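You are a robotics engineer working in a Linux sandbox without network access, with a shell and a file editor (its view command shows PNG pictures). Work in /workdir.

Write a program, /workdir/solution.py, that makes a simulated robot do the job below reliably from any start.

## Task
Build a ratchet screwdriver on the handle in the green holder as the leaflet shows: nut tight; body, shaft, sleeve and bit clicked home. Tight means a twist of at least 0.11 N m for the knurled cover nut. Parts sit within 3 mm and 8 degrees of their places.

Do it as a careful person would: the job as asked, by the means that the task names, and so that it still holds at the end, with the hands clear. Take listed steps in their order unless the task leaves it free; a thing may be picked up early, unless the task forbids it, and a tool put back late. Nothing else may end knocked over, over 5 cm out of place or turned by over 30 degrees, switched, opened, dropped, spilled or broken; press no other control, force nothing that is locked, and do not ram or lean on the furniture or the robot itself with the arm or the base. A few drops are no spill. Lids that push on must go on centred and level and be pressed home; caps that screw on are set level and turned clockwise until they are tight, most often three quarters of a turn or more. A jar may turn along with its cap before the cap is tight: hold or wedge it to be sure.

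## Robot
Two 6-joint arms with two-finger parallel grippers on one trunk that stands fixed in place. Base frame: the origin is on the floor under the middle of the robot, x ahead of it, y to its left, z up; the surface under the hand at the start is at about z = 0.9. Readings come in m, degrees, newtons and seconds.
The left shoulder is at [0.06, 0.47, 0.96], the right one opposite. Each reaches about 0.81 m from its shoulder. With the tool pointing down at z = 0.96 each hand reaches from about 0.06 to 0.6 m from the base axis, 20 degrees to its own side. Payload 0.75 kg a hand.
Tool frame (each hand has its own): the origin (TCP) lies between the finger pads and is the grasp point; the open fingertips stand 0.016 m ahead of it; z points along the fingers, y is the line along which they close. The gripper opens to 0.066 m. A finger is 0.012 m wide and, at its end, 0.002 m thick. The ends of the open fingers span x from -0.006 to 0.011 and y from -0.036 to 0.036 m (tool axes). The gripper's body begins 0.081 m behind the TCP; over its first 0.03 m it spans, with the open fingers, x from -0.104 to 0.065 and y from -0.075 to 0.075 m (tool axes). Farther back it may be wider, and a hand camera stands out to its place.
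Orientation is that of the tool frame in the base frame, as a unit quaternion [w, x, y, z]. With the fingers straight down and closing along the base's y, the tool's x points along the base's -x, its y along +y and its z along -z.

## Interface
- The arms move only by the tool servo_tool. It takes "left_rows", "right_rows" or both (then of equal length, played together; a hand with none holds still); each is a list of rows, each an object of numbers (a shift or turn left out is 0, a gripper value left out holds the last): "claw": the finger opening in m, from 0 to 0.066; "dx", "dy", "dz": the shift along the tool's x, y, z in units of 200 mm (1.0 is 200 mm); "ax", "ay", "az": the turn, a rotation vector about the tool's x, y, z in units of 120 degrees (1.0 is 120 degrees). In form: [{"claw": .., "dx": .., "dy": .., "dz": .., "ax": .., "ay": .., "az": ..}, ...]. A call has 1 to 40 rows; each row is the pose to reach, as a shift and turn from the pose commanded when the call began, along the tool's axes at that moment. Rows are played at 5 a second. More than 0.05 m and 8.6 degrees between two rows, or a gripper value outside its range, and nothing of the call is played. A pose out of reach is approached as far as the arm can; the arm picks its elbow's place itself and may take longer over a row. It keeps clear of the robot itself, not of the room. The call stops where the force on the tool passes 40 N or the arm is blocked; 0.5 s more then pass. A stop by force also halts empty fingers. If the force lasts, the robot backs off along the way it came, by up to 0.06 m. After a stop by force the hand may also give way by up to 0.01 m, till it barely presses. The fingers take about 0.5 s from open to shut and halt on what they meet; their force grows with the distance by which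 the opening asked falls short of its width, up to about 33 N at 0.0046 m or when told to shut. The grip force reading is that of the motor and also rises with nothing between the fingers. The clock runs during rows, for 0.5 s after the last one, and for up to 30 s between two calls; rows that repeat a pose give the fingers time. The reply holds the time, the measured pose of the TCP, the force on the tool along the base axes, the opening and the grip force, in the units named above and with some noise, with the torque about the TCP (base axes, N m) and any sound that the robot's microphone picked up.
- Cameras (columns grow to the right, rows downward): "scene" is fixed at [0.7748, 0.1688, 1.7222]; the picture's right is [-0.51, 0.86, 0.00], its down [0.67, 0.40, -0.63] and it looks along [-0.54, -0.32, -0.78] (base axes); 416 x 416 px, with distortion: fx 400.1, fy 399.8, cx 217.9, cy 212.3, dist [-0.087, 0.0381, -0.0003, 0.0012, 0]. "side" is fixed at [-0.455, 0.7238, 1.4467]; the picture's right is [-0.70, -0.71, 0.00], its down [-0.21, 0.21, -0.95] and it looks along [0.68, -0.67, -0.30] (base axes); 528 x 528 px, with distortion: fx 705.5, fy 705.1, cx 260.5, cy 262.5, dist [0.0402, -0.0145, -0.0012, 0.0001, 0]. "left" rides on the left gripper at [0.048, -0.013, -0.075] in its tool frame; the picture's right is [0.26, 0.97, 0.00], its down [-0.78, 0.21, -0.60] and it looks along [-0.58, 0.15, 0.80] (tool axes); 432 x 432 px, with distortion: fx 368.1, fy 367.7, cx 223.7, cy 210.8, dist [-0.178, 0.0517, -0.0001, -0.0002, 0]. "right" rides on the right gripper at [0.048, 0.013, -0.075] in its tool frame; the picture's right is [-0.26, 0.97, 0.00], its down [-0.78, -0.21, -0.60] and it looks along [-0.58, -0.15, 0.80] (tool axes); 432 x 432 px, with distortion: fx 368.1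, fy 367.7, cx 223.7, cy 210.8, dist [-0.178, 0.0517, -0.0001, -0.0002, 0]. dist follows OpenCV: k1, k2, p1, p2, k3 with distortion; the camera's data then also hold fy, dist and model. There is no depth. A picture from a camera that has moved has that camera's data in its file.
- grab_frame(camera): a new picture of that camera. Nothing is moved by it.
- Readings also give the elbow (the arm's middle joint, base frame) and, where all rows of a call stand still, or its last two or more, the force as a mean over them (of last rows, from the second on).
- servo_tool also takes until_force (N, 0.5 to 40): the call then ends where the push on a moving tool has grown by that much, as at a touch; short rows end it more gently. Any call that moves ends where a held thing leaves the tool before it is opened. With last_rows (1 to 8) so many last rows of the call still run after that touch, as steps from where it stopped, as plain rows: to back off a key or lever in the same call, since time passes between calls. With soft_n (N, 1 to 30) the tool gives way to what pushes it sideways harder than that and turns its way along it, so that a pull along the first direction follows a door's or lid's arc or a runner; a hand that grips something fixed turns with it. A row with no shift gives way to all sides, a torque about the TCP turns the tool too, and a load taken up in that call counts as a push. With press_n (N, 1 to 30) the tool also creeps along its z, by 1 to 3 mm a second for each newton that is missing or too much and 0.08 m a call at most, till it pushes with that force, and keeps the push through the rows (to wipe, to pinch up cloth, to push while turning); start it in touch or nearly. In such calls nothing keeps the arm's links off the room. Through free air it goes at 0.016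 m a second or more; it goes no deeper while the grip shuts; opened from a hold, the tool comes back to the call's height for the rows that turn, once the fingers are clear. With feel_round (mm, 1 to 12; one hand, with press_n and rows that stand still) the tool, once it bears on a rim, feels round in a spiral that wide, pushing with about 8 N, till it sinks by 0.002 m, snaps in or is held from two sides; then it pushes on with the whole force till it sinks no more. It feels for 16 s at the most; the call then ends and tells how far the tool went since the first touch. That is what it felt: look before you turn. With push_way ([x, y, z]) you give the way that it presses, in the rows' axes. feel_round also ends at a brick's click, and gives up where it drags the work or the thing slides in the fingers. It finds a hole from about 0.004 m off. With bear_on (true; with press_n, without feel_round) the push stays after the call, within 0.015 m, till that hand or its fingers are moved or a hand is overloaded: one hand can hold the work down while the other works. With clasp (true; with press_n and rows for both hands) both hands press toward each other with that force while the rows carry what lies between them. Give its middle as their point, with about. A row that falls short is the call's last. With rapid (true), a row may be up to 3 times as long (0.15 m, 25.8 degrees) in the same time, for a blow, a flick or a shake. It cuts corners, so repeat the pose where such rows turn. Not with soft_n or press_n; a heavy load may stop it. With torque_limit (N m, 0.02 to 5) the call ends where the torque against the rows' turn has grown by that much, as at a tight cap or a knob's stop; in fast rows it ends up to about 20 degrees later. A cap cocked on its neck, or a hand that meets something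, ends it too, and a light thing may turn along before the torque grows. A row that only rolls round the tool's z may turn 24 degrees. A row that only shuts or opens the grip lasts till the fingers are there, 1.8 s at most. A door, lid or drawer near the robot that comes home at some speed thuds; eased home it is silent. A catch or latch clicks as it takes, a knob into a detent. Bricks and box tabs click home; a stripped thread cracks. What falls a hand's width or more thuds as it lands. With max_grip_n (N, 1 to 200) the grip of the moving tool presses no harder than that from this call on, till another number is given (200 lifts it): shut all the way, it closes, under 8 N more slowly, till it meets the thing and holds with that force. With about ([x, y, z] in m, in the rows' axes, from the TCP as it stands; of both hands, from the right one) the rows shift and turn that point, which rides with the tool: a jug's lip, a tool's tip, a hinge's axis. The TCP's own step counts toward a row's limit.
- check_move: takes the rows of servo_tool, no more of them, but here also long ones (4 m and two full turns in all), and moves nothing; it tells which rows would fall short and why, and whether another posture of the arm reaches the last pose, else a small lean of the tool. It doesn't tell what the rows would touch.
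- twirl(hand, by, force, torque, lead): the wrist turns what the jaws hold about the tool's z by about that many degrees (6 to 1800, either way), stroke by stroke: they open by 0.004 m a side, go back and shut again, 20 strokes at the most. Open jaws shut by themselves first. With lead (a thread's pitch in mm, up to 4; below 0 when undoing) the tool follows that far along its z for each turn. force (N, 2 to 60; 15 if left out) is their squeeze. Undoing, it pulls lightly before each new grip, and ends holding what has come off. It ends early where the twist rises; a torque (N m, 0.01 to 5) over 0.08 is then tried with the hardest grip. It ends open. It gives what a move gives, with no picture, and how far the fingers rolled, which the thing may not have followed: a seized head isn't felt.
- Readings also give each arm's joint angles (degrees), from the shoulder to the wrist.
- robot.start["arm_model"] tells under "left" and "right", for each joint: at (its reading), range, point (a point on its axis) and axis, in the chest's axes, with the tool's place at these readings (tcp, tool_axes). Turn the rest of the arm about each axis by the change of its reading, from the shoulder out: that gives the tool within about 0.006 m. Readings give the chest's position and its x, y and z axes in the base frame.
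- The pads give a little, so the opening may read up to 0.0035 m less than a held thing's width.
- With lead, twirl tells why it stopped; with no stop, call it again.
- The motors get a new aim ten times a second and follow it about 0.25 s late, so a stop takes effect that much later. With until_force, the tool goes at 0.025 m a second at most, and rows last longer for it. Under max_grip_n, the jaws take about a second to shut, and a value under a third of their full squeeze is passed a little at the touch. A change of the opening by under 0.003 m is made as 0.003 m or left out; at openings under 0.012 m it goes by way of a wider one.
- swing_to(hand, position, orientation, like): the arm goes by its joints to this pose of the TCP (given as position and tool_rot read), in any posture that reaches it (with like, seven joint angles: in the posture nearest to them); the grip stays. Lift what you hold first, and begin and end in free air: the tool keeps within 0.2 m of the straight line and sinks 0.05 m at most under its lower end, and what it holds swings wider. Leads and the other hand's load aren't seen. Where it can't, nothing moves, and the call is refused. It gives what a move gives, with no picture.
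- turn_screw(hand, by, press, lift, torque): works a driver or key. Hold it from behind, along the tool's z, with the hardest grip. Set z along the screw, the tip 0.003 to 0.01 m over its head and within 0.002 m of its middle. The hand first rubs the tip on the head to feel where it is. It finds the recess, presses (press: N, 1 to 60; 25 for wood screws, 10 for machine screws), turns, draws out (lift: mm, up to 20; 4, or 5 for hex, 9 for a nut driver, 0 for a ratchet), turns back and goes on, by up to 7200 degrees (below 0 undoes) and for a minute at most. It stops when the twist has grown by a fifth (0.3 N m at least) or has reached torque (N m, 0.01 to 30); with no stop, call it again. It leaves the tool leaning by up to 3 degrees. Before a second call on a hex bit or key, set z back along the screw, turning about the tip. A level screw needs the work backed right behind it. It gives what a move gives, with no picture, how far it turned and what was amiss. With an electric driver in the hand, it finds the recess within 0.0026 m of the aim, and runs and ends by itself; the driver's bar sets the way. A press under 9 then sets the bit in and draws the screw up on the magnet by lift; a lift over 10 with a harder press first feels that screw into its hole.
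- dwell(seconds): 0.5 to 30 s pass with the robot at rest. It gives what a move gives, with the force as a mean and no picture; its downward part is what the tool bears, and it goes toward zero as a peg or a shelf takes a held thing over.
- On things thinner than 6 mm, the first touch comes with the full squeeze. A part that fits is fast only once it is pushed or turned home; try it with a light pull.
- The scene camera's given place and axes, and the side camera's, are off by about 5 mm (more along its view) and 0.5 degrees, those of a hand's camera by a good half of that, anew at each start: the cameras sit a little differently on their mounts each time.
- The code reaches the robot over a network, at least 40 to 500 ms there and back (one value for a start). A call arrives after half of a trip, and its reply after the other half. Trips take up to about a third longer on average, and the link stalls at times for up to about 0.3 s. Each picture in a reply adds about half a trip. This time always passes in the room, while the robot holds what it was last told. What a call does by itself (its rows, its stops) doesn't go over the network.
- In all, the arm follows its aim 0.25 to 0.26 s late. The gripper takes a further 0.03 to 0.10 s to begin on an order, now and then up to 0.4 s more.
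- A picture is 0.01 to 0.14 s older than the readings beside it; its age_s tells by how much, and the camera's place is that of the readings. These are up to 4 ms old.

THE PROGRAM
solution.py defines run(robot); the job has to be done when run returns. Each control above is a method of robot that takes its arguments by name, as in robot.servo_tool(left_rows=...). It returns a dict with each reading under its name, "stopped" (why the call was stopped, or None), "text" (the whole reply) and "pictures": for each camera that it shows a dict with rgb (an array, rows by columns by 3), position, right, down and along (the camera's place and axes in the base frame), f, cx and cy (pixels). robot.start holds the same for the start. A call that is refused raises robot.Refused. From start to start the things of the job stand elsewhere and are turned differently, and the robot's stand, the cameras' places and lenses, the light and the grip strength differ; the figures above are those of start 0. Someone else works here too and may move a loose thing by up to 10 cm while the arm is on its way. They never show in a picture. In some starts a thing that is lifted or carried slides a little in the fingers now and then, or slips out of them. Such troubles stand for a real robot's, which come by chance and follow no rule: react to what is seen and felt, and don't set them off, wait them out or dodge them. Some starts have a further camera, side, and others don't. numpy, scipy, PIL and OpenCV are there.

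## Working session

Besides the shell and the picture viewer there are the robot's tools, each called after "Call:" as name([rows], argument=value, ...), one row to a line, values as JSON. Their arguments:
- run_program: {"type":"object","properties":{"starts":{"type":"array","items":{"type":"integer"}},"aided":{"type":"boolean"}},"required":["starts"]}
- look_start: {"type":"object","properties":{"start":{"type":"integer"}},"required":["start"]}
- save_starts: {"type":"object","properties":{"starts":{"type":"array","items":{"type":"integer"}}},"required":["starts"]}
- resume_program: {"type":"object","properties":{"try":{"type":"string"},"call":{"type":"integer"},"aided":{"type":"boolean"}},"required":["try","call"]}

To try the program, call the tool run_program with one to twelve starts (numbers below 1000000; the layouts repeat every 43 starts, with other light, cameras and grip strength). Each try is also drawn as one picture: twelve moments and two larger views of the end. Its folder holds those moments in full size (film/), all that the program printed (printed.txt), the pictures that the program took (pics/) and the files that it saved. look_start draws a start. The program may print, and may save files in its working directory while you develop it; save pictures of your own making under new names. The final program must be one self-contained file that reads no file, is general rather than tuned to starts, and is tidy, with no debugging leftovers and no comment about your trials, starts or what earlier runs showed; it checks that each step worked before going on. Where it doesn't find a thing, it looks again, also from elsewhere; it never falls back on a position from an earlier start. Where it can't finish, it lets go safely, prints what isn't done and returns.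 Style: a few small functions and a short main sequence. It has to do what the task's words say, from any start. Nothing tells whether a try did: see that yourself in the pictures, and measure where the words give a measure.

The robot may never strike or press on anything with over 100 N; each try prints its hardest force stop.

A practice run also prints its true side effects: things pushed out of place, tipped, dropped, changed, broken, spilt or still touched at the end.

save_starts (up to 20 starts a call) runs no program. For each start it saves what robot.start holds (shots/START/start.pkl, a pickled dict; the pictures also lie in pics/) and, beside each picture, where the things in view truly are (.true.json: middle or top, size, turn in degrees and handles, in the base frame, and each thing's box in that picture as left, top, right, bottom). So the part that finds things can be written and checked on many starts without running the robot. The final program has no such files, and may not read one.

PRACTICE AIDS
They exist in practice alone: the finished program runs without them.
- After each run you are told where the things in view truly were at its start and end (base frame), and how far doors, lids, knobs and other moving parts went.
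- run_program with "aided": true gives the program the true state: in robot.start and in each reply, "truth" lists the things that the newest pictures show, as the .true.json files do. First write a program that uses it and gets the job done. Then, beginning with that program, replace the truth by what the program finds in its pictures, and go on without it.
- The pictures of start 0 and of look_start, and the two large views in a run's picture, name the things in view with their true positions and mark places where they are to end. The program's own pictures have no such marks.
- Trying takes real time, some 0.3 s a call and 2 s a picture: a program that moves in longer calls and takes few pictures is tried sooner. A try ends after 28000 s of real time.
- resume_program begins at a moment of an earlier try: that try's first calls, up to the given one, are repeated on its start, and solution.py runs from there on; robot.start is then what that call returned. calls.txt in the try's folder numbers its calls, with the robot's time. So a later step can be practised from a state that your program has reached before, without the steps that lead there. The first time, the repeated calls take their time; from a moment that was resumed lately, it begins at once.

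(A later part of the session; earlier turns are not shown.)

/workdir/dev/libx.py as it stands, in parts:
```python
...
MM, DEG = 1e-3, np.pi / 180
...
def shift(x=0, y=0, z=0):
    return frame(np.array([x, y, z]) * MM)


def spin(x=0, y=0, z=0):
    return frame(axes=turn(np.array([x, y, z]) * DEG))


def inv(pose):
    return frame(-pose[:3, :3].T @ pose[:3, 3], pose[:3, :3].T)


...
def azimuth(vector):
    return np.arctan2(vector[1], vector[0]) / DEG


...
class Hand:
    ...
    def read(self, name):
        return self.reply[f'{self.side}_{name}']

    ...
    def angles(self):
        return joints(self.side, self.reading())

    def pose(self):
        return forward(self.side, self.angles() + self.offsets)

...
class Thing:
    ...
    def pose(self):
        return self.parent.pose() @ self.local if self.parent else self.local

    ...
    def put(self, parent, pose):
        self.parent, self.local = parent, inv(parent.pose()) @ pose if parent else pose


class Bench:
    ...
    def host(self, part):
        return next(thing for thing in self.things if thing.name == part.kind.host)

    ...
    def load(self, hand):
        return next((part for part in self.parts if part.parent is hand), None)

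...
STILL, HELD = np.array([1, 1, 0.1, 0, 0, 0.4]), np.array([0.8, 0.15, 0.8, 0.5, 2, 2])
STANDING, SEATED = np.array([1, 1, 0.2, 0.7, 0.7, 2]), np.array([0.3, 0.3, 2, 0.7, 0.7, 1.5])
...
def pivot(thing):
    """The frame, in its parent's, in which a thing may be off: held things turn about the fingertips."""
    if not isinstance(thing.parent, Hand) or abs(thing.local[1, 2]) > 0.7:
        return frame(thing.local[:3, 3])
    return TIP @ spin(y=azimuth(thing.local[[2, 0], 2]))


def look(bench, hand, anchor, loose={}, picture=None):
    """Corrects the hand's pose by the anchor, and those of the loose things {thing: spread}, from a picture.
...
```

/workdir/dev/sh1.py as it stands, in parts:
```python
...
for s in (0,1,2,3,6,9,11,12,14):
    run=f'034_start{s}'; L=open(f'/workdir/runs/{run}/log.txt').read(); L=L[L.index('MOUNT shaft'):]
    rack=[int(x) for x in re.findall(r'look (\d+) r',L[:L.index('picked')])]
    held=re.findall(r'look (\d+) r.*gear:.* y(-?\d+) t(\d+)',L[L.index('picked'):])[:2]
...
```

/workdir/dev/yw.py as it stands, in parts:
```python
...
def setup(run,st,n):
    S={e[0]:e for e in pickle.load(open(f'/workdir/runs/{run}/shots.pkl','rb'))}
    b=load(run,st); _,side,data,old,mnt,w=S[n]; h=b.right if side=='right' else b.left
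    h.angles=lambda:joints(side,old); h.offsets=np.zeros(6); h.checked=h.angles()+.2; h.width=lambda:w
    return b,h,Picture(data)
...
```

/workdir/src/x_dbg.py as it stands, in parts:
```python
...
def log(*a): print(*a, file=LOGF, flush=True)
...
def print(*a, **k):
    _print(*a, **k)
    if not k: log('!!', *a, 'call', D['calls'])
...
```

```bash
cd /workdir; python - <<'E'
import cv2,glob,numpy as np
ims=[]
for n in (46,47,48,49):
    im=cv2.imread(glob.glob(f'runs/047_start55/{n:03d}*.jpg')[0]); ims.append(im)
for n in (87,):
    pass
h=[cv2.resize(i,None,fx=.6,fy=.6) for i in ims]
cv2.imwrite('v/a.png',np.vstack([np.hstack(h[:2]),np.hstack(h[2:])]))
E
grep -n "found\|glance bush 0.[5-9]" runs/047_start55/log.txt | cut -c1-120 | head -20; awk '/MOUNT bush/{f=1} f' runs/047_start51/log.txt | grep -v "sight" | cut -c1-170 | head -24
```

```text
26: found [ 0.352 -0.118  0.903] T [0.346, -0.105] y-152 t90 z0.9
101:  glance bush 0.74 [0.436, -0.071, 0.932] T [0.422, -0.22] y-139 t25 z1.033
120:  glance bush 0.61 [0.45, -0.17, 0.907] T [0.422, -0.22] y-139 t25 z1.033
140:  glance bush 0.76 [0.3, 0.038, 0.907] T [0.422, -0.22] y-139 t25 z1.033
168:  glance bush 0.71 [0.429, 0.034, 0.932] T [0.422, -0.22] y-139 t25 z1.033
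194:  glance bush 0.62 [0.455, 0.17, 0.932] T [0.422, -0.22] y-139 t25 z1.033
199:  glance bush 0.62 [0.455, 0.17, 0.932] T [0.422, -0.22] y-139 t25 z1.033
209:  glance bush 0.83 [0.444, -0.041, 0.932] T [0.422, -0.22] y-139 t25 z1.033
259:  glance bush 0.60 [0.487, 0.205, 0.907] T [0.422, -0.22] y-139 t25 z1.033
265:  glance bush 0.51 [0.479, 0.201, 0.932] T [0.422, -0.22] y-139 t25 z1.033
281:  glance bush 0.88 [0.399, -0.059, 0.932] T [0.422, -0.22] y-139 t25 z1.033
316:  glance bush 0.76 [0.296, -0.233, 0.907] T [0.422, -0.22] y-139 t25 z1.033
334:  glance bush 0.68 [0.538, -0.526, 0.907] T [0.422, -0.22] y-139 t25 z1.033
340:  glance bush 0.54 [0.538, -0.525, 0.907] T [0.422, -0.22] y-139 t25 z1.033
350:  glance bush 0.76 [0.45, 0.0, 0.932] T [0.422, -0.22] y-139 t25 z1.033
366:  glance bush 0.67 [0.461, 0.072, 0.932] T [0.422, -0.22] y-139 t25 z1.033
376:  glance bush 0.75 [0.549, -0.103, 0.907] T [0.422, -0.22] y-139 t25 z1.033
382:  glance bush 0.80 [0.548, -0.103, 0.907] T [0.422, -0.22] y-139 t25 z1.033
386: found [ 0.548 -0.096  0.907] T [0.422, -0.22] y-139 t25 z1.033
395: found [ 0.545 -0.107  0.907] T [0.422, -0.22] y-139 t25 z1.033
MOUNT bush call 159 clock 403.5 real 512
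 plan bush left cost 65 lean 10 10 w14 to table up [0.344, -0.001, 0.9] [-33, 12, 97, -2, 61, 10] [-59, 35, 65, -1, 70, 7] 33s
   look 47 l d6.0 [0.3 3.3 -3.1 0.2 -0.5 0.0] 0.73  bush:0.66 [-0.1 -0.1 -0.0 0.1 -0.3 0.0] T [0.41, 0.228] y-87 t0 z0.925
   look 48 l d0.7 [0.0 0.2 0.2 -0.0 -0.1 -0.0] 0.71  bush:0.64 [0.0 0.0 -0.0 0.0 -0.0 0.0] T [0.41, 0.228] y-87 t0 z0.925
   look 49 l d0.7 [0.2 -0.2 0.1 -0.1 -0.0 -0.0] 0.66  bush:0.67 [-0.0 -0.1 -0.0 0.2 -0.0 0.0] T [0.41, 0.228] y-87 t0 z0.925
  picked F[-0.7, 0.0, -0.7] w13.2
   route bush 3 [ 0.  0. 25.] [ 0.  0. 43.] 1s
   look 50 l d4.0 [-0.8 -0.5 1.0 0.6 -0.2 0.3] 0.74 board:-1.00 bush:0.73 [-0.4 0.1 0.8 0.3 -0.2 0.2] T [0.337, 0.002] y-108 t1 z0.919
   look 51 l d0.7 [-0.2 0.0 -0.2 0.1 0.0 -0.1] 0.71 board:-1.00 bush:0.70 [-0.0 0.0 0.1 0.0 0.2 0.0] T [0.339, 0.003] y-108 t1 z0.907
  release [-0.4 0.2 -0.4 -0.2 1.2 0.3] F[-1.1, 1.7, 3.1] w13.2
 plan bush right cost 12 lean 10 10 w14 to body up [0.425, -0.174, 1.019] [59, 35, 65, -1, 70, 4] [39, 15, 74, 1, 81, -4] 3s
   look 52 r d6.0 [0.5 0.2 -0.2 0.0 -0.0 -0.1] 0.57  bush:0.08 [-0.5 0.6 0.0 0.0 -0.0 -0.0] T [0.361, 0.064] y-110 t0 z0.9
!! the bush is not where it was call 194
 recover [None, None] [28.6, 20.3]
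MOUNT bush call 197 clock 505.1 real 597
 find bush
   look 53 r d1.5 [0.4 0.4 0.3 0.0 0.0 -0.0] 0.59  bush:0.07 [-1.2 -1.1 -0.0 0.0 0.0 0.0] T [0.361, 0.064] y-110 t0 z0.9
   look 54 r d0.5 [0.0 0.0 -0.0 0.0 0.0 0.0] 0.60  bush:0.07 [-0.0 -0.0 -0.0 -0.0 -0.0 -0.0] T [0.361, 0.064] y-110 t0 z0.9
    among 7 [0.0 -0.1 -0.0 0.0 0.0 0.0] yaw -20
   look 55 l d6.0 [0.6 1.1 -0.5 0.2 0.1 0.3] 0.57/0.57 board:0.87 bush:0.04 [-1.5 1.3 -0.0 -0.0 -0.0 0.0] T [0.361, 0.064] y-110 t0 z0.9
   look 56 l d0.5 [-0.0 0.0 -0.0 0.0 -0.0 0.0] 0.57/0.57 board:0.88 bush:0.04 [-0.1 0.0 -0.0 -0.0 -0.0 0.0] T [0.361, 0.064] y-110 t0 z0.9
    among 4 [-0.2 0.1 -0.0 -0.0 -0.0 0.0] yaw 2
   look 57 r d6.0 [1.5 0.9 2.6 0.3 0.8 0.4] 0.70  board:0.85 T [0.446, 0.12] y-87 t0 z0.9
  glance bush 0.90 [0.37, 0.06, 0.906] T [0.361, 0.064] y-110 t0 z0.9
```

View /workdir/v/a.png

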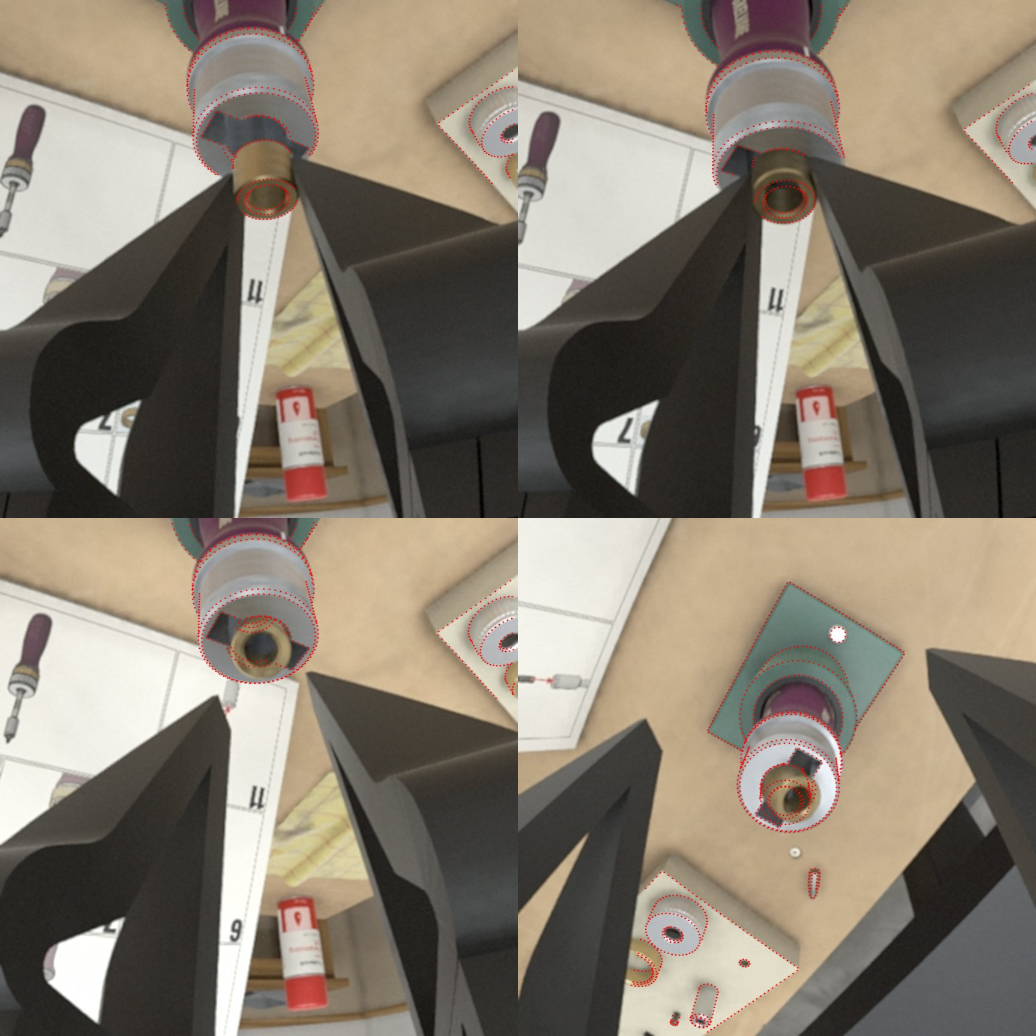

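```bash
cd /workdir/dev; cat yw.py | head -20; python - <<'E'
import pickle,glob,numpy as np
S=[];P=[]
for f in glob.glob('/workdir/runs/04[47]_start*/state_*.pkl'):
    if '047_start76' in f: continue
    H=pickle.load(open(f,'rb'))[0]
    for h in H: S.append(h['sag']*180/np.pi); P.append(h['play']*180/np.pi)
S=np.array(S); np.set_printoptions(precision=2,suppress=True)
print(np.percentile(S,[0,1,10,50,90,99,100],axis=0))
print(pickle.load(open('/workdir/runs/047_start76/state_nut1.pkl','rb'))[0][0]['sag']*180/np.pi)
E
```

```text
from rt import *
def setup(run,st,n):
    S={e[0]:e for e in pickle.load(open(f'/workdir/runs/{run}/shots.pkl','rb'))}
    b=load(run,st); _,side,data,old,mnt,w=S[n]; h=b.right if side=='right' else b.left
    h.angles=lambda:joints(side,old); h.offsets=np.zeros(6); h.checked=h.angles()+.2; h.width=lambda:w
    return b,h,Picture(data)
if __name__=='__main__':
  for run,st,name,ns in (('031_start7','bit','sleeve',(113,114,115,116)),('031_start7','collar','gear',(68,)),('031_start7','bush','body',(24,))):
    for n in ns:
        b,h,pic=setup(run,st,n); part=[p for p in b.parts if p.name==name][0]; b.parts[-1].known=False
        look(b,h,part,{part:SEATED},pic); h.checked=h.angles(); start_=part.local; out=[]
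        for yaw in range(-30,30,5) if name!='body' else range(-90,90,15):
            part.local=start_@spin(z=yaw); m=look(b,h,part,{part:SEATED*[.3,.3,.1,.3,.3,2]},pic)
            out.append('%.0f:%.3f'%(azimuth(part.pose()[:,0]),m[part]))
        print(name,n,*out)
[[-0.16  0.45 -0.29 -0.25 -0.16 -0.16]
 [-0.12  0.68 -0.22 -0.2  -0.11 -0.12]
 [-0.05  0.87  0.26 -0.09 -0.03 -0.08]
 [ 0.01  1.08  0.38 -0.01  0.06  0.  ]
 [ 0.07  1.35  0.49  0.05  0.19  0.1 ]
 [ 0.14  1.57  0.72  0.13  0.37  0.13]
 [ 0.17  1.74  1.    0.2   0.57  0.17]]
[3.78 0.89 0.39 3.29 0.   0.38]
```

```bash
cd /workdir; awk '/MOUNT pawl 1/{f=1} f' runs/047_start54/log.txt | grep "enter\|sink\|^!!\|release\|DONE\|plan\|among" | cut -c1-150 | head -60
```

```text
 plan pawl 1 left cost 76 lean 15 15 w5 to table up [0.344, -0.014, 0.9] [-51, 21, 83, 13, 67, -55] [-58, 34, 65, -6, 67, 24] 17s
  release [0.5 1.3 1.0 1.1 0.1 -0.0] F[-1.5, 2.0, 2.9] w3.8
 plan pawl 1 right cost 15 lean 10 10 w5 to body up [0.429, -0.214, 1.019] [56, 34, 64, 7, 75, -46] [37, 13, 75, -6, 84, 38] 0s
     enter [-0.3 -0.1 0.5 -0.7 1.3 0.0] F[-3.9, -3.5, -1.8] w3.8 6 None
     sink [1.8 1.1 14.5 0.8 -1.2 0.0] F[2.7, 3.5, 11.9] w3.8 3 False
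    among 69 58 56 60 58 55 38 41 42 45 45 41 46 42 52 31 51 27 [0.2 0.0 -0.6 0.2 -0.3 0.5] yaw 179
    among 69 68 67 [0.1 0.0 -0.4 0.1 -0.2 0.4] yaw 178
     enter [1.0 1.1 1.5 -0.6 0.5 -0.1] F[-2.5, -0.6, 1.7] w3.8 17 None
     sink [2.0 1.4 15.7 1.0 -1.5 -0.1] F[2.6, 2.5, 10.1] w3.8 3 False
     enter [0.2 0.7 1.3 0.0 -0.1 -0.7] F[1.9, -0.2, 5.0] w3.8 19 None
     sink [1.2 0.9 16.2 0.9 -1.3 0.0] F[1.5, 1.3, 8.4] w3.8 3 False
     enter [0.8 -0.1 0.9 -0.2 -0.3 -0.1] F[-2.5, -2.9, -0.9] w3.8 10 None
     sink [1.3 -0.6 15.7 0.7 -1.3 -0.0] F[1.5, 0.0, 8.2] w3.8 3 False
     enter [-0.1 -0.7 1.3 -0.6 -0.3 0.3] F[-3.7, -4.4, -1.8] w3.8 12 None
     sink [1.0 -1.0 16.0 0.5 -1.3 -0.0] F[5.1, 2.5, 12.9] w3.8 3 False
    among 73 54 59 61 60 62 37 48 40 44 42 38 39 41 47 51 51 45 [-0.0 -0.0 0.0 0.0 -0.0 0.0] yaw 180
    among 73 71 68 [0.0 -0.0 -0.0 0.0 -0.0 0.1] yaw 180
     enter [0.5 -0.1 1.1 -0.3 -0.0 -0.2] F[-1.9, -1.1, 2.1] w3.8 7 None
     sink [0.8 -0.9 15.8 0.7 -1.4 -0.1] F[0.7, 0.1, 9.8] w3.8 3 False
     enter [0.2 -0.1 1.0 -0.2 -0.3 0.0] F[1.3, -0.5, 4.2] w3.8 7 None
     sink [1.0 -0.7 15.6 0.5 -1.2 -0.2] F[5.5, 3.5, 13.3] w3.8 3 False
     enter [0.5 -0.4 1.1 -1.2 -0.2 0.0] F[-0.8, -1.1, 3.5] w3.8 4 None
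     sink [1.1 -0.4 16.2 0.6 -1.2 0.1] F[-2.2, -1.4, 9.8] w3.8 3 False
     enter [0.7 -0.0 1.4 0.2 -0.1 -0.1] F[2.2, 2.0, 7.8] w3.8 7 None
     sink [1.0 -0.5 16.1 0.7 -1.4 0.2] F[-1.1, -0.7, 8.8] w3.8 3 False
    among 73 61 62 63 62 53 41 40 44 44 47 39 43 39 50 24 55 47 [-0.0 -0.0 0.0 0.0 -0.1 0.0] yaw 180
    among 73 73 70 [-0.0 -0.0 0.0 0.0 -0.1 0.0] yaw 180
     enter [0.2 -0.2 1.5 -0.1 0.8 0.4] F[-5.0, -3.5, -2.5] w3.8 6 None
     sink [0.9 -0.7 15.9 0.7 -1.1 -0.2] F[5.2, 2.7, 13.2] w3.8 3 False
     enter [-0.6 0.1 1.5 -0.0 -0.1 0.1] F[-1.4, -0.2, 2.5] w3.8 6 None
     sink [0.3 0.2 16.1 0.8 -1.2 0.2] F[5.3, 4.8, 13.2] w3.8 3 False
     enter [-0.2 0.6 1.6 -0.7 0.4 -0.3] F[-0.1, 0.5, 4.8] w3.8 5 None
     sink [0.6 -0.5 16.1 0.7 -1.3 -0.1] F[-0.8, -1.2, 8.5] w3.8 3 False
     enter [0.4 -0.2 1.4 0.1 -0.6 0.0] F[0.3, 1.1, 3.4] w3.8 7 None
     sink [0.6 -0.7 16.0 0.8 -1.2 -0.1] F[0.1, -0.4, 9.8] w3.8 3 False
!! the pawl 1 does not go in call 512
  release [1.3 1.4 2.1 0.2 0.8 -0.3] F[-4.6, -1.4, 9.6] w3.8
    among 63 48 34 31 30 28 32 28 49 30 27 30 32 27 22 32 46 40 [0.3 0.3 0.0 -0.2 -0.2 0.1] yaw -162
 plan pawl 1 right cost 11 lean 6 4 w5 to body up [0.43, -0.212, 1.019] [23, -7, 123, -2, 59, 6] [36, 18, 68, -3, 93, 36] 0s
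     enter [1.2 -0.1 -1.5 -0.1 0.5 0.7] F[3.2, 4.5, 7.6] w3.8 12 None
     sink [0.1 -1.3 0.2 -0.0 0.1 -0.2] F[4.0, 2.5, 7.8] w3.8 3 True
  release [0.3 0.5 5.2 -0.0 0.1 -0.2] F[4.0, 2.5, 7.8] w3.8
DONE pawl 1 yaw 179 T [0.426, -0.208] y90 t2 z1.019 | [0.39, 0.072] y-90 t0 z0.916
 plan pawl 2 left cost 75 lean 15 15 w5 to table up [0.343, -0.014, 0.9] [-55, 29, 71, 13, 72, -58] [-58, 34, 65, -6, 67, 24] 9s
  release [1.2 0.5 2.5 0.6 -0.2 -0.0] F[1.4, -2.6, 3.0] w3.8
 plan pawl 2 right cost 15 lean 10 9 w5 to body up [0.43, -0.232, 1.019] [56, 34, 64, 7, 75, -46] [35, 12, 76, -6, 86, 36] 0s
    among 0 46 64 0 47 0 0 47 29 21 22 20 12 51 0 19 [1.3 0.0 -3.1 0.3 0.5 0.9] yaw 180
     enter [0.6 -0.6 -1.6 -0.2 0.2 -0.0] F[2.7, 2.3, 6.5] w3.8 6 None
     sink [0.7 -0.7 13.0 0.6 -1.2 -0.1] F[1.2, -0.6, 7.5] w3.8 3 False
    among 0 47 0 0 49 0 0 43 0 0 39 47 0 0 0 0 [0.1 0.0 -0.0 0.0 -0.0 0.2] yaw 180
    among 0 45 57 0 53 67 0 48 46 32 60 38 34 29 20 17 [0.0 -0.0 -0.1 0.0 -0.1 0.1] yaw 180
    among 68 59 54 69 27 24 30 31 24 20 43 0 53 0 54 0 0 0 [0.0 -0.0 -0.1 0.0 -0.0 0.1] yaw 180
    among 69 0 72 [0.1 -0.0 -0.1 0.1 -0.1 0.1] yaw 180
     enter [1.2 0.2 -1.2 -0.9 1.2 -0.1] F[-1.1, -0.1, 2.1] w3.8 4 None
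     sink [1.7 -0.2 13.4 0.8 -1.3 -0.1] F[-1.0, -1.0, 10.1] w3.8 3 False
    among 0 49 59 0 49 0 0 46 55 0 41 0 0 0 0 0 [-0.0 0.0 -3.7 0.2 0.2 0.4] yaw 179
     enter [0.7 0.3 -1.6 -0.1 0.0 -0.2] F[-0.2, -1.0, -0.3] w3.8 2 None
     sink [2.3 -0.2 12.3 0.8 -1.5 -0.2] F[3.8, 2.0, 11.9] w3.8 3 False
    among 0 48 58 0 46 0 0 45 61 0 42 49 0 39 0 0 [0.6 0.0 4.0 -0.0 -0.4 0.4] yaw 179
     enter [1.0 0.9 -0.8 0.4 0.3 -0.2] F[-1.1, -1.5, 2.8] w3.8 10 None
```

```bash
cd /workdir; awk '/MOUNT pawl 1/{f=1} f' runs/047_start54/log.txt | grep "look" | cut -c1-175 | sed -n '6,28p'; grep "DONE b" runs/047_start54/log.txt; awk '/MOUNT pawl 2/{f=1} f' runs/047_start54/log.txt | grep "look" | cut -c1-175 | sed -n '6,18p'
```

```text
   look 77 r d4.0 [-0.1 -6.8 3.3 -3.2 1.6 0.1] 0.32/0.43  pawl 1:0.76 [1.6 -2.2 0.1 -2.4 1.4 -0.4] T [0.339, -0.002] y-171 t0 z0.9 | [0.39, 0.072] y-90 t0 z0.916
   look 78 r d0.8 [-0.7 -0.7 -2.1 1.5 -0.7 0.2] 0.42/0.53  pawl 1:0.78 [0.4 0.5 -0.0 1.0 -0.8 0.0] T [0.339, -0.002] y-171 t0 z0.9 | [0.39, 0.072] y-90 t0 z0.916
   look 79 r d0.6 [-0.3 -0.5 -0.1 0.7 -0.2 0.0] 0.49/0.53  pawl 1:0.77 [0.2 0.4 0.0 0.7 -0.1 -0.1] T [0.339, -0.002] y-171 t0 z0.9 | [0.39, 0.072] y-90 t0 z0.916
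   look 80 r d4.0 [0.1 -0.2 0.7 -0.0 -0.3 -0.1] 0.67/0.69 body:0.65 pawl 1:0.67 [0.2 -0.2 -0.3 0.2 -0.8 -0.9] T [0.423, -0.209] y91 t0 z1.056 | [0.39, 0.072] y-90 t0 z0.916
   look 81 r d0.7 [0.0 0.1 -0.3 -0.0 0.0 -0.0] 0.66/0.67 body:0.64 pawl 1:0.58 [0.1 0.0 -0.1 0.0 0.0 0.3] T [0.423, -0.209] y90 t1 z1.046 | [0.39, 0.072] y-90 t0 z0.916
   look 82 r d0.8 [-0.3 0.2 0.1 0.0 -0.1 -0.0] 0.68/0.69 body:0.67 pawl 1:0.62 [0.0 0.0 -0.1 0.1 0.1 0.1] T [0.425, -0.207] y90 t1 z1.039 | [0.39, 0.072] y-90 t0 z0.916
   look 83 r d1.1 [-0.2 0.1 -0.5 -0.0 0.1 -0.1] 0.67 body:0.63 pawl 1:0.69 [0.0 0.0 -0.4 0.2 -0.3 0.3] T [0.424, -0.208] y90 t1 z1.056 | [0.39, 0.072] y-90 t0 z0.916
   look 84 r d0.5 [-0.0 0.0 0.0 -0.0 0.0 0.0] 0.68 body:0.64 pawl 1:0.70 [0.1 0.0 -0.3 0.1 -0.1 0.2] T [0.424, -0.208] y90 t1 z1.056 | [0.39, 0.072] y-90 t0 z0.916
   look 85 r d0.5 [-0.0 0.0 -0.0 -0.0 -0.0 0.0] 0.69 body:0.64 pawl 1:0.69 [0.1 0.0 -0.2 0.0 -0.1 0.2] T [0.424, -0.208] y90 t1 z1.056 | [0.39, 0.072] y-90 t0 z0.916
   look 86 r d0.9 [0.4 0.0 0.1 -0.0 -0.1 0.0] 0.67/0.68 body:0.64 pawl 1:0.60 [0.1 0.0 0.0 0.0 0.1 0.1] T [0.425, -0.209] y91 t1 z1.043 | [0.39, 0.072] y-90 t0 z0.916
   look 87 r d0.9 [-0.2 0.3 0.1 0.1 -0.1 0.0] 0.67/0.68 body:0.65 pawl 1:0.63 [0.0 0.1 -0.0 0.0 0.2 0.3] T [0.425, -0.208] y91 t1 z1.039 | [0.39, 0.072] y-90 t0 z0.916
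   look 88 r d1.3 [-0.0 -0.1 -0.2 -0.0 -0.1 -0.1] 0.69 body:0.63 pawl 1:0.72 [-0.1 0.0 0.0 0.1 -0.1 0.2] T [0.425, -0.209] y91 t2 z1.056 | [0.39, 0.072] y-90 t0 z0.916
   look 89 r d0.7 [0.3 0.2 0.4 0.0 -0.1 0.1] 0.67/0.67 body:0.64 pawl 1:0.60 [-0.1 0.0 0.0 -0.0 -0.2 0.1] T [0.426, -0.208] y91 t2 z1.045 | [0.39, 0.072] y-90 t0 z0.916
   look 90 r d0.8 [0.0 0.1 -0.3 -0.0 -0.0 0.0] 0.69/0.70 body:0.67 pawl 1:0.65 [0.0 -0.0 -0.0 -0.0 0.1 -0.1] T [0.424, -0.207] y91 t1 z1.039 | [0.39, 0.072] y-90 t0 z0.916
   look 91 r d1.1 [-0.3 -0.2 -0.3 -0.0 0.1 -0.0] 0.69/0.69 body:0.64 pawl 1:0.70 [0.1 -0.0 -0.0 0.0 0.2 0.1] T [0.425, -0.208] y91 t2 z1.055 | [0.39, 0.072] y-90 t0 z0.916
   look 92 r d0.8 [0.3 0.3 0.0 -0.0 0.0 0.1] 0.68/0.68 body:0.65 pawl 1:0.66 [0.0 -0.0 0.0 -0.0 0.1 -0.0] T [0.425, -0.207] y91 t2 z1.045 | [0.39, 0.072] y-90 t0 z0.916
   look 93 r d0.8 [-0.1 0.3 0.3 -0.0 -0.1 0.1] 0.69/0.70 body:0.68 pawl 1:0.68 [0.0 -0.0 0.0 0.0 0.1 -0.1] T [0.426, -0.208] y91 t1 z1.039 | [0.39, 0.072] y-90 t0 z0.916
   look 94 r d1.1 [-0.0 -0.2 -0.1 -0.1 0.0 0.0] 0.69/0.69 body:0.64 pawl 1:0.72 [-0.1 -0.0 0.1 0.0 -0.1 0.0] T [0.426, -0.208] y91 t2 z1.057 | [0.39, 0.072] y-90 t0 z0.916
   look 95 r d1.2 [0.0 0.3 0.3 -0.0 -0.0 0.0] 0.66/0.66 body:0.62 pawl 1:0.64 [0.1 0.0 0.0 -0.0 0.2 0.1] T [0.427, -0.207] y99 t2 z1.043 | [0.39, 0.072] y-90 t0 z0.916
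   look 96 r d0.8 [-0.0 0.4 -0.1 0.1 -0.1 0.1] 0.69/0.70 body:0.66 pawl 1:0.68 [-0.0 -0.0 0.0 0.0 0.1 -0.2] T [0.427, -0.209] y99 t1 z1.039 | [0.39, 0.072] y-90 t0 z0.916
   look 97 r d1.4 [-0.1 -0.0 0.0 -0.1 0.0 0.0] 0.69 body:0.63 pawl 1:0.73 [-0.1 -0.0 -0.0 0.0 -0.2 -0.1] T [0.427, -0.208] y91 t3 z1.055 | [0.39, 0.072] y-90 t0 z0.916
   look 98 r d0.5 [0.0 -0.0 -0.0 -0.0 -0.0 -0.0] 0.69/0.69 body:0.63 pawl 1:0.73 [0.0 -0.0 -0.0 0.0 -0.0 0.0] T [0.427, -0.208] y91 t3 z1.055 | [0.39, 0.072] y-90 t0 z0.916
   look 99 r d0.5 [-0.0 -0.0 0.0 0.0 -0.0 0.0] 0.69 body:0.63 pawl 1:0.73 [0.0 -0.0 0.0 0.0 -0.0 0.0] T [0.427, -0.208] y91 t3 z1.055 | [0.39, 0.072] y-90 t0 z0.916
DONE body yaw -0 T [0.423, -0.22] y-90 t0 z0.995
DONE bush yaw 30 T [0.423, -0.22] y-61 t0 z1.019
DONE bit yaw -63 T [0.422, -0.22] y92 t0 z1.12
   look 141 r d4.0 [-1.2 -3.7 -1.8 4.3 -2.1 0.8] 0.35/0.46  pawl 2:0.78 [2.9 -2.1 -0.1 1.5 -0.7 0.9] T [0.426, -0.208] y90 t2 z1.019 | [0.34, -0.003] y-170 t0 z0.9
   look 142 r d0.9 [-0.2 -0.1 -0.5 -0.2 -0.1 -0.0] 0.50/0.50  pawl 2:0.78 [0.0 -0.0 0.0 -0.0 0.0 -0.2] T [0.426, -0.208] y90 t2 z1.019 | [0.34, -0.003] y-170 t0 z0.9
   look 143 r d0.7 [-0.2 0.5 -0.4 -0.2 -0.1 0.1] 0.53  pawl 2:0.78 [0.0 -0.2 0.0 -0.0 -0.0 0.1] T [0.426, -0.208] y90 t2 z1.019 | [0.34, -0.003] y-170 t0 z0.9
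   look 144 r d4.0 [-0.4 0.1 0.3 0.1 -0.1 0.0] 0.66 body:0.63 pawl 2:-1.00 [-0.7 -0.0 -0.5 -0.3 -0.9 -0.7] T [0.426, -0.208] y90 t2 z1.019 | [0.424, -0.228] y90 t2 z1.066
   look 145 r d0.5 [0.0 0.0 -0.0 -0.0 -0.0 0.0] 0.67 body:0.63 pawl 2:0.66 [0.1 0.0 -0.0 0.0 -0.1 0.1] T [0.426, -0.208] y90 t2 z1.019 | [0.424, -0.228] y90 t2 z1.066
   look 146 r d0.8 [0.1 0.2 0.1 -0.0 0.1 -0.0] 0.67/0.68 body:0.63 pawl 2:0.66 [0.0 0.0 0.0 0.0 -0.0 0.1] T [0.426, -0.208] y90 t2 z1.019 | [0.425, -0.227] y90 t3 z1.049
   look 147 r d0.9 [0.4 0.5 0.1 -0.0 -0.0 0.0] 0.69/0.70 body:0.70 pawl 2:-1.00 [-0.0 0.0 -0.0 0.0 0.0 0.1] T [0.426, -0.209] y90 t2 z1.019 | [0.426, -0.23] y90 t2 z1.039
   look 148 r d0.5 [0.0 0.0 -0.0 -0.0 0.0 -0.0] 0.70/0.70 body:0.69 pawl 2:-1.00 [0.0 0.0 -0.0 0.0 -0.0 0.1] T [0.426, -0.209] y90 t2 z1.019 | [0.426, -0.23] y90 t2 z1.039
   look 149 r d1.1 [0.5 -0.1 0.3 -0.1 0.2 0.0] 0.62 body:0.57 pawl 2:-1.00 [-0.0 -0.0 -0.0 0.0 -0.0 0.1] T [0.423, -0.21] y90 t0 z1.019 | [0.424, -0.229] y90 t3 z1.059
   look 150 r d0.5 [-0.0 0.0 -0.0 -0.0 -0.0 0.0] 0.65 body:0.60 pawl 2:0.67 [0.0 -0.0 -0.1 -0.0 -0.1 -0.0] T [0.423, -0.21] y90 t0 z1.019 | [0.424, -0.229] y90 t3 z1.059
   look 151 r d0.5 [0.0 -0.0 0.0 0.0 0.0 -0.0] 0.64 body:0.60 pawl 2:0.70 [0.0 -0.0 -0.0 0.0 -0.0 0.0] T [0.423, -0.21] y90 t0 z1.019 | [0.424, -0.229] y90 t3 z1.059
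   look 152 r d0.5 [0.0 0.0 -0.0 -0.0 0.0 -0.0] 0.64/0.65 body:0.59 pawl 2:0.70 [0.0 -0.0 -0.1 0.0 -0.0 0.0] T [0.423, -0.21] y90 t0 z1.019 | [0.424, -0.229] y90 t3 z1.059
   look 153 r d1.0 [0.6 0.3 0.3 0.0 0.1 0.0] 0.64/0.65 body:0.61 pawl 2:0.66 [0.1 0.0 0.0 0.0 0.0 0.0] T [0.423, -0.21] y90 t0 z1.019 | [0.423, -0.23] y90 t2 z1.047
```

```bash
cd /workdir; ls runs/047_start54/pics | head -5; cat > dev/crop.py <<'E'
import cv2,glob,sys,numpy as np
run,cols,x,y,w,sc=sys.argv[1],*map(int,sys.argv[2:6]),float(sys.argv[6])
h=[]
for n in sys.argv[7:]:
    im=cv2.imread(glob.glob(f'/workdir/runs/{run}/{int(n):03d}*.jpg')[0])[y:y+w,x:x+w]; im=cv2.resize(im,None,fx=sc,fy=sc,interpolation=cv2.INTER_CUBIC); cv2.putText(im,n,(3,14),0,.5,(0,255,255)); h.append(im)
while len(h)%cols: h.append(0*h[0])
cv2.imwrite('/workdir/v/a.png',np.vstack([np.hstack(h[k:k+cols]) for k in range(0,len(h),cols)]))
E
python dev/crop.py 047_start54 3 290 20 330 1.15 81 82 87 90 93 147
```

```text
000_left.json
000_left.png
000_right.json
000_right.png
000_scene.json
```

View /workdir/v/a.png

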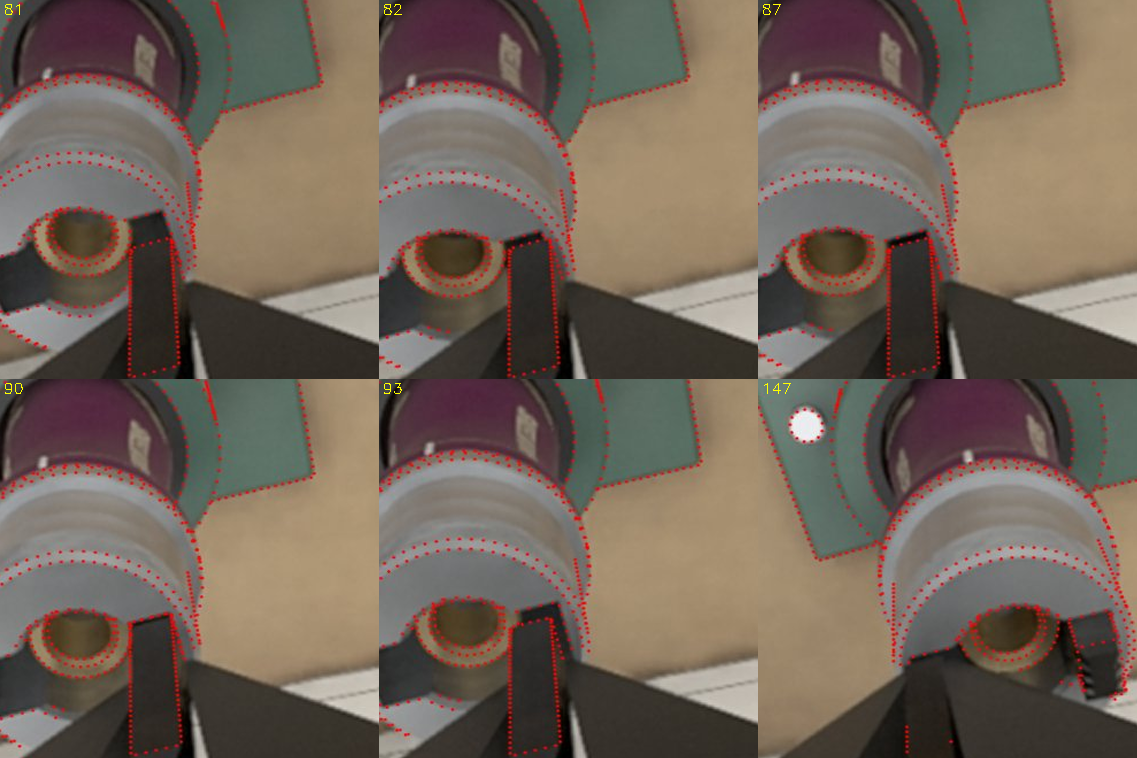

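```bash
cd /workdir/dev; cat > t55.py <<'E'
from yw import *
COCKED=np.array([1,1,1,4,4,1.5])
def tilts(part):
    seat=shift(*part.kind.seat)@spin(z=azimuth(part.local[:,0]))
    return [seat@shift(z=part.kind.mouth-3)@spin(z=a)@spin(y=20)@spin(z=-a) for a in range(0,360,45)]
def test(run,st,n,name,label=''):
    b,h,pic=setup(run,st,n); part=[p for p in b.parts if p.name==name][0]; part.known=False
    look(b,h,b.holder,{},pic); part.known=True
    part.parent,part.local=b.host(part),shift(*part.kind.seat)
    out=[]
    for part.local in tilts(part):
        m=look(b,h,part,{part:COCKED},pic); out.append((m.get(part,0),part.local))
    s,l=max(out,key=lambda e:e[0]); part.local=l; m=look(b,h,part,{part:COCKED/2},pic); m=look(b,h,part,{part:SEATED/2},pic)
    print(run,n,name,label,*['%.0f'%(100*e[0]) for e in out],'-> %.2f'%m.get(part,0),'tilt %.0f'%(np.arccos(part.local[2,2])/DEG),(part.local[:3,3]/MM).round(1),flush=True)
for n in (48,49): test('047_start55','bush1',n,'bush','wedged')
import re
for run in ('047_start46','047_start47','047_start58'):
    L=open(f'/workdir/runs/{run}/log.txt').read().split('MOUNT ')
    for prev,sec in zip(L[1:],L[2:]):
        name=sec.split(' call')[0]; ns=re.findall(r'look (\d+) r',prev)
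        test(run,name.replace(' ',''),int(ns[-1]),name,'absent')
E
timeout 560 python t55.py
```

```text
047_start55 48 bush wedged 37 34 31 33 45 48 44 43 -> 0.48 tilt 23 [-1.   1.1 41.9]
047_start55 49 bush wedged 32 24 29 35 59 62 46 29 -> 0.62 tilt 26 [ 1.7  0.6 42. ]
047_start46 36 bush absent 21 19 24 24 28 28 22 26 -> 0.27 tilt 20 [-0.7  0.1 40.3]
047_start46 48 pawl 1 absent 16 20 28 28 28 37 34 24 -> 0.36 tilt 22 [ 0.1  7.9 40.2]
047_start46 60 pawl 2 absent 16 29 37 42 42 33 11 18 -> 0.44 tilt 20 [-0.5 -7.8 39.9]
047_start46 72 gear absent 29 28 43 33 37 36 35 25 -> 0.42 tilt 20 [-1.1 -3.1 40.7]
047_start46 84 collar absent 18 17 15 16 23 30 30 20 -> 0.39 tilt 21 [ 0.5  1.2 24.9]
047_start46 91 nut absent 37 10 31 20 27 19 26 18 -> 0.37 tilt 29 [ 7.  -4.  55.6]
047_start46 110 shaft absent 21 15 17 28 26 27 21 21 -> 0.33 tilt 31 [ 3.3 -0.2 24. ]
047_start46 122 magnet absent 34 36 35 47 45 43 45 36 -> 0.50 tilt 20 [ 0.3 -2.9 68.1]
047_start46 129 sleeve absent 18 22 24 27 26 18 28 27 -> 0.28 tilt 21 [ 0.5 -1.7 70.3]
047_start46 139 bit absent 31 32 26 30 47 0 33 32 -> 0.34 tilt 31 [ 1.2  0.4 28. ]
047_start47 35 bush absent 29 29 29 24 26 25 21 23 -> 0.28 tilt 34 [-2.5 -1.9 46.5]
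047_start47 47 pawl 1 absent 20 26 24 35 46 41 31 19 -> 0.28 tilt 26 [ 1.  10.6 41.4]
047_start47 59 pawl 2 absent 19 35 42 34 48 42 12 17 -> 0.45 tilt 23 [-0.5 -7.7 41.2]
047_start47 71 gear absent 34 38 37 34 44 30 36 29 -> 0.43 tilt 22 [ 0.9 -0.3 40.1]
047_start47 83 collar absent 18 15 16 22 25 30 19 16 -> 0.30 tilt 20 [-1.7 -0.3 33. ]
047_start47 90 nut absent 13 23 13 18 21 25 24 14 -> 0.28 tilt 26 [ 3.7  5.2 47.6]
047_start47 109 shaft absent 16 23 22 17 21 26 27 26 -> 0.30 tilt 26 [-0.1 -1.3 27.1]
047_start47 121 magnet absent 36 32 30 54 57 49 36 42 -> 0.55 tilt 24 [ 1.  -1.3 70.7]
047_start47 128 sleeve absent 20 22 23 24 18 20 19 20 -> 0.24 tilt 16 [-1.3  1.6 69.4]
047_start47 138 bit absent 30 33 28 29 43 0 0 25 -> 0.43 tilt 24 [ 0.9  0.6 26.6]
047_start58 51 bush absent 35 29 24 22 22 29 22 23 -> 0.34 tilt 26 [-3.3 -0.6 37. ]
047_start58 63 pawl 1 absent 28 21 16 47 27 36 21 38 -> 0.42 tilt 23 [-0.7  7.5 40.7]
047_start58 75 pawl 2 absent 20 32 39 27 37 32 12 19 -> 0.39 tilt 20 [  0.2 -10.9  41.4]
047_start58 83 gear absent 20 25 22 28 29 34 22 16 -> 0.34 tilt 18 [ 0.4  2.4 37.9]
047_start58 95 collar absent 17 18 21 31 27 24 31 24 -> 0.30 tilt 37 [-3.9  5.9 35.4]
047_start58 102 nut absent 18 17 11 15 26 27 22 17 -> 0.28 tilt 34 [ 1.2 -0.8 44.9]
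047_start58 121 shaft absent 20 22 16 21 15 28 26 23 -> 0.30 tilt 34 [ 0.5  1.8 26.7]
047_start58 133 magnet absent 28 31 32 49 48 56 48 32 -> 0.56 tilt 23 [-0.1 -0.9 70.6]
047_start58 140 sleeve absent 38 38 20 22 21 25 23 36 -> 0.36 tilt 18 [ 8.   4.7 71.4]
047_start58 150 bit absent 38 38 25 36 42 0 29 30 -> 0.41 tilt 25 [ 1.2  0.6 27.2]
```

```bash
cd /workdir/dev; cat > t55b.py <<'E'
from yw import *
b,h,pic=setup('047_start55','bush1',47); part=b.parts[1]; part.known=False; h.checked=h.angles()+.02
look(b,h,b.holder,{},pic); part.known=True
part.put(h,shift(.5,1,16.3)@b.seat(part)); local=part.local; about=pivot(part)
for swing in (-24,-12,0,12,24):
    out=[]
    for slide in (-4,0,4):
        part.local=about @ spin(y=swing) @ shift(z=-slide) @ inv(about) @ local
        m=look(b,h,b.parts[0],{part:HELD},pic); p=inv(b.seat(part))@part.pose(); out.append('%.2f t%.0f z%.1f'%(m.get(part,0),np.arccos(p[2,2])/DEG,p[2,3]/MM))
    print(swing,out)
E
python t55b.py
```

```text
-24 ['0.64 t17 z17.6', '0.64 t18 z17.3', '0.63 t18 z17.0']
-12 ['0.65 t17 z17.7', '0.60 t17 z17.0', '0.63 t18 z17.2']
0 ['0.48 t7 z16.3', '0.45 t5 z16.2', '0.50 t7 z15.3']
12 ['0.33 t24 z18.6', '0.26 t12 z16.2', '0.26 t10 z13.1']
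24 ['0.30 t24 z19.0', '0.30 t24 z18.5', '0.24 t24 z12.9']
```

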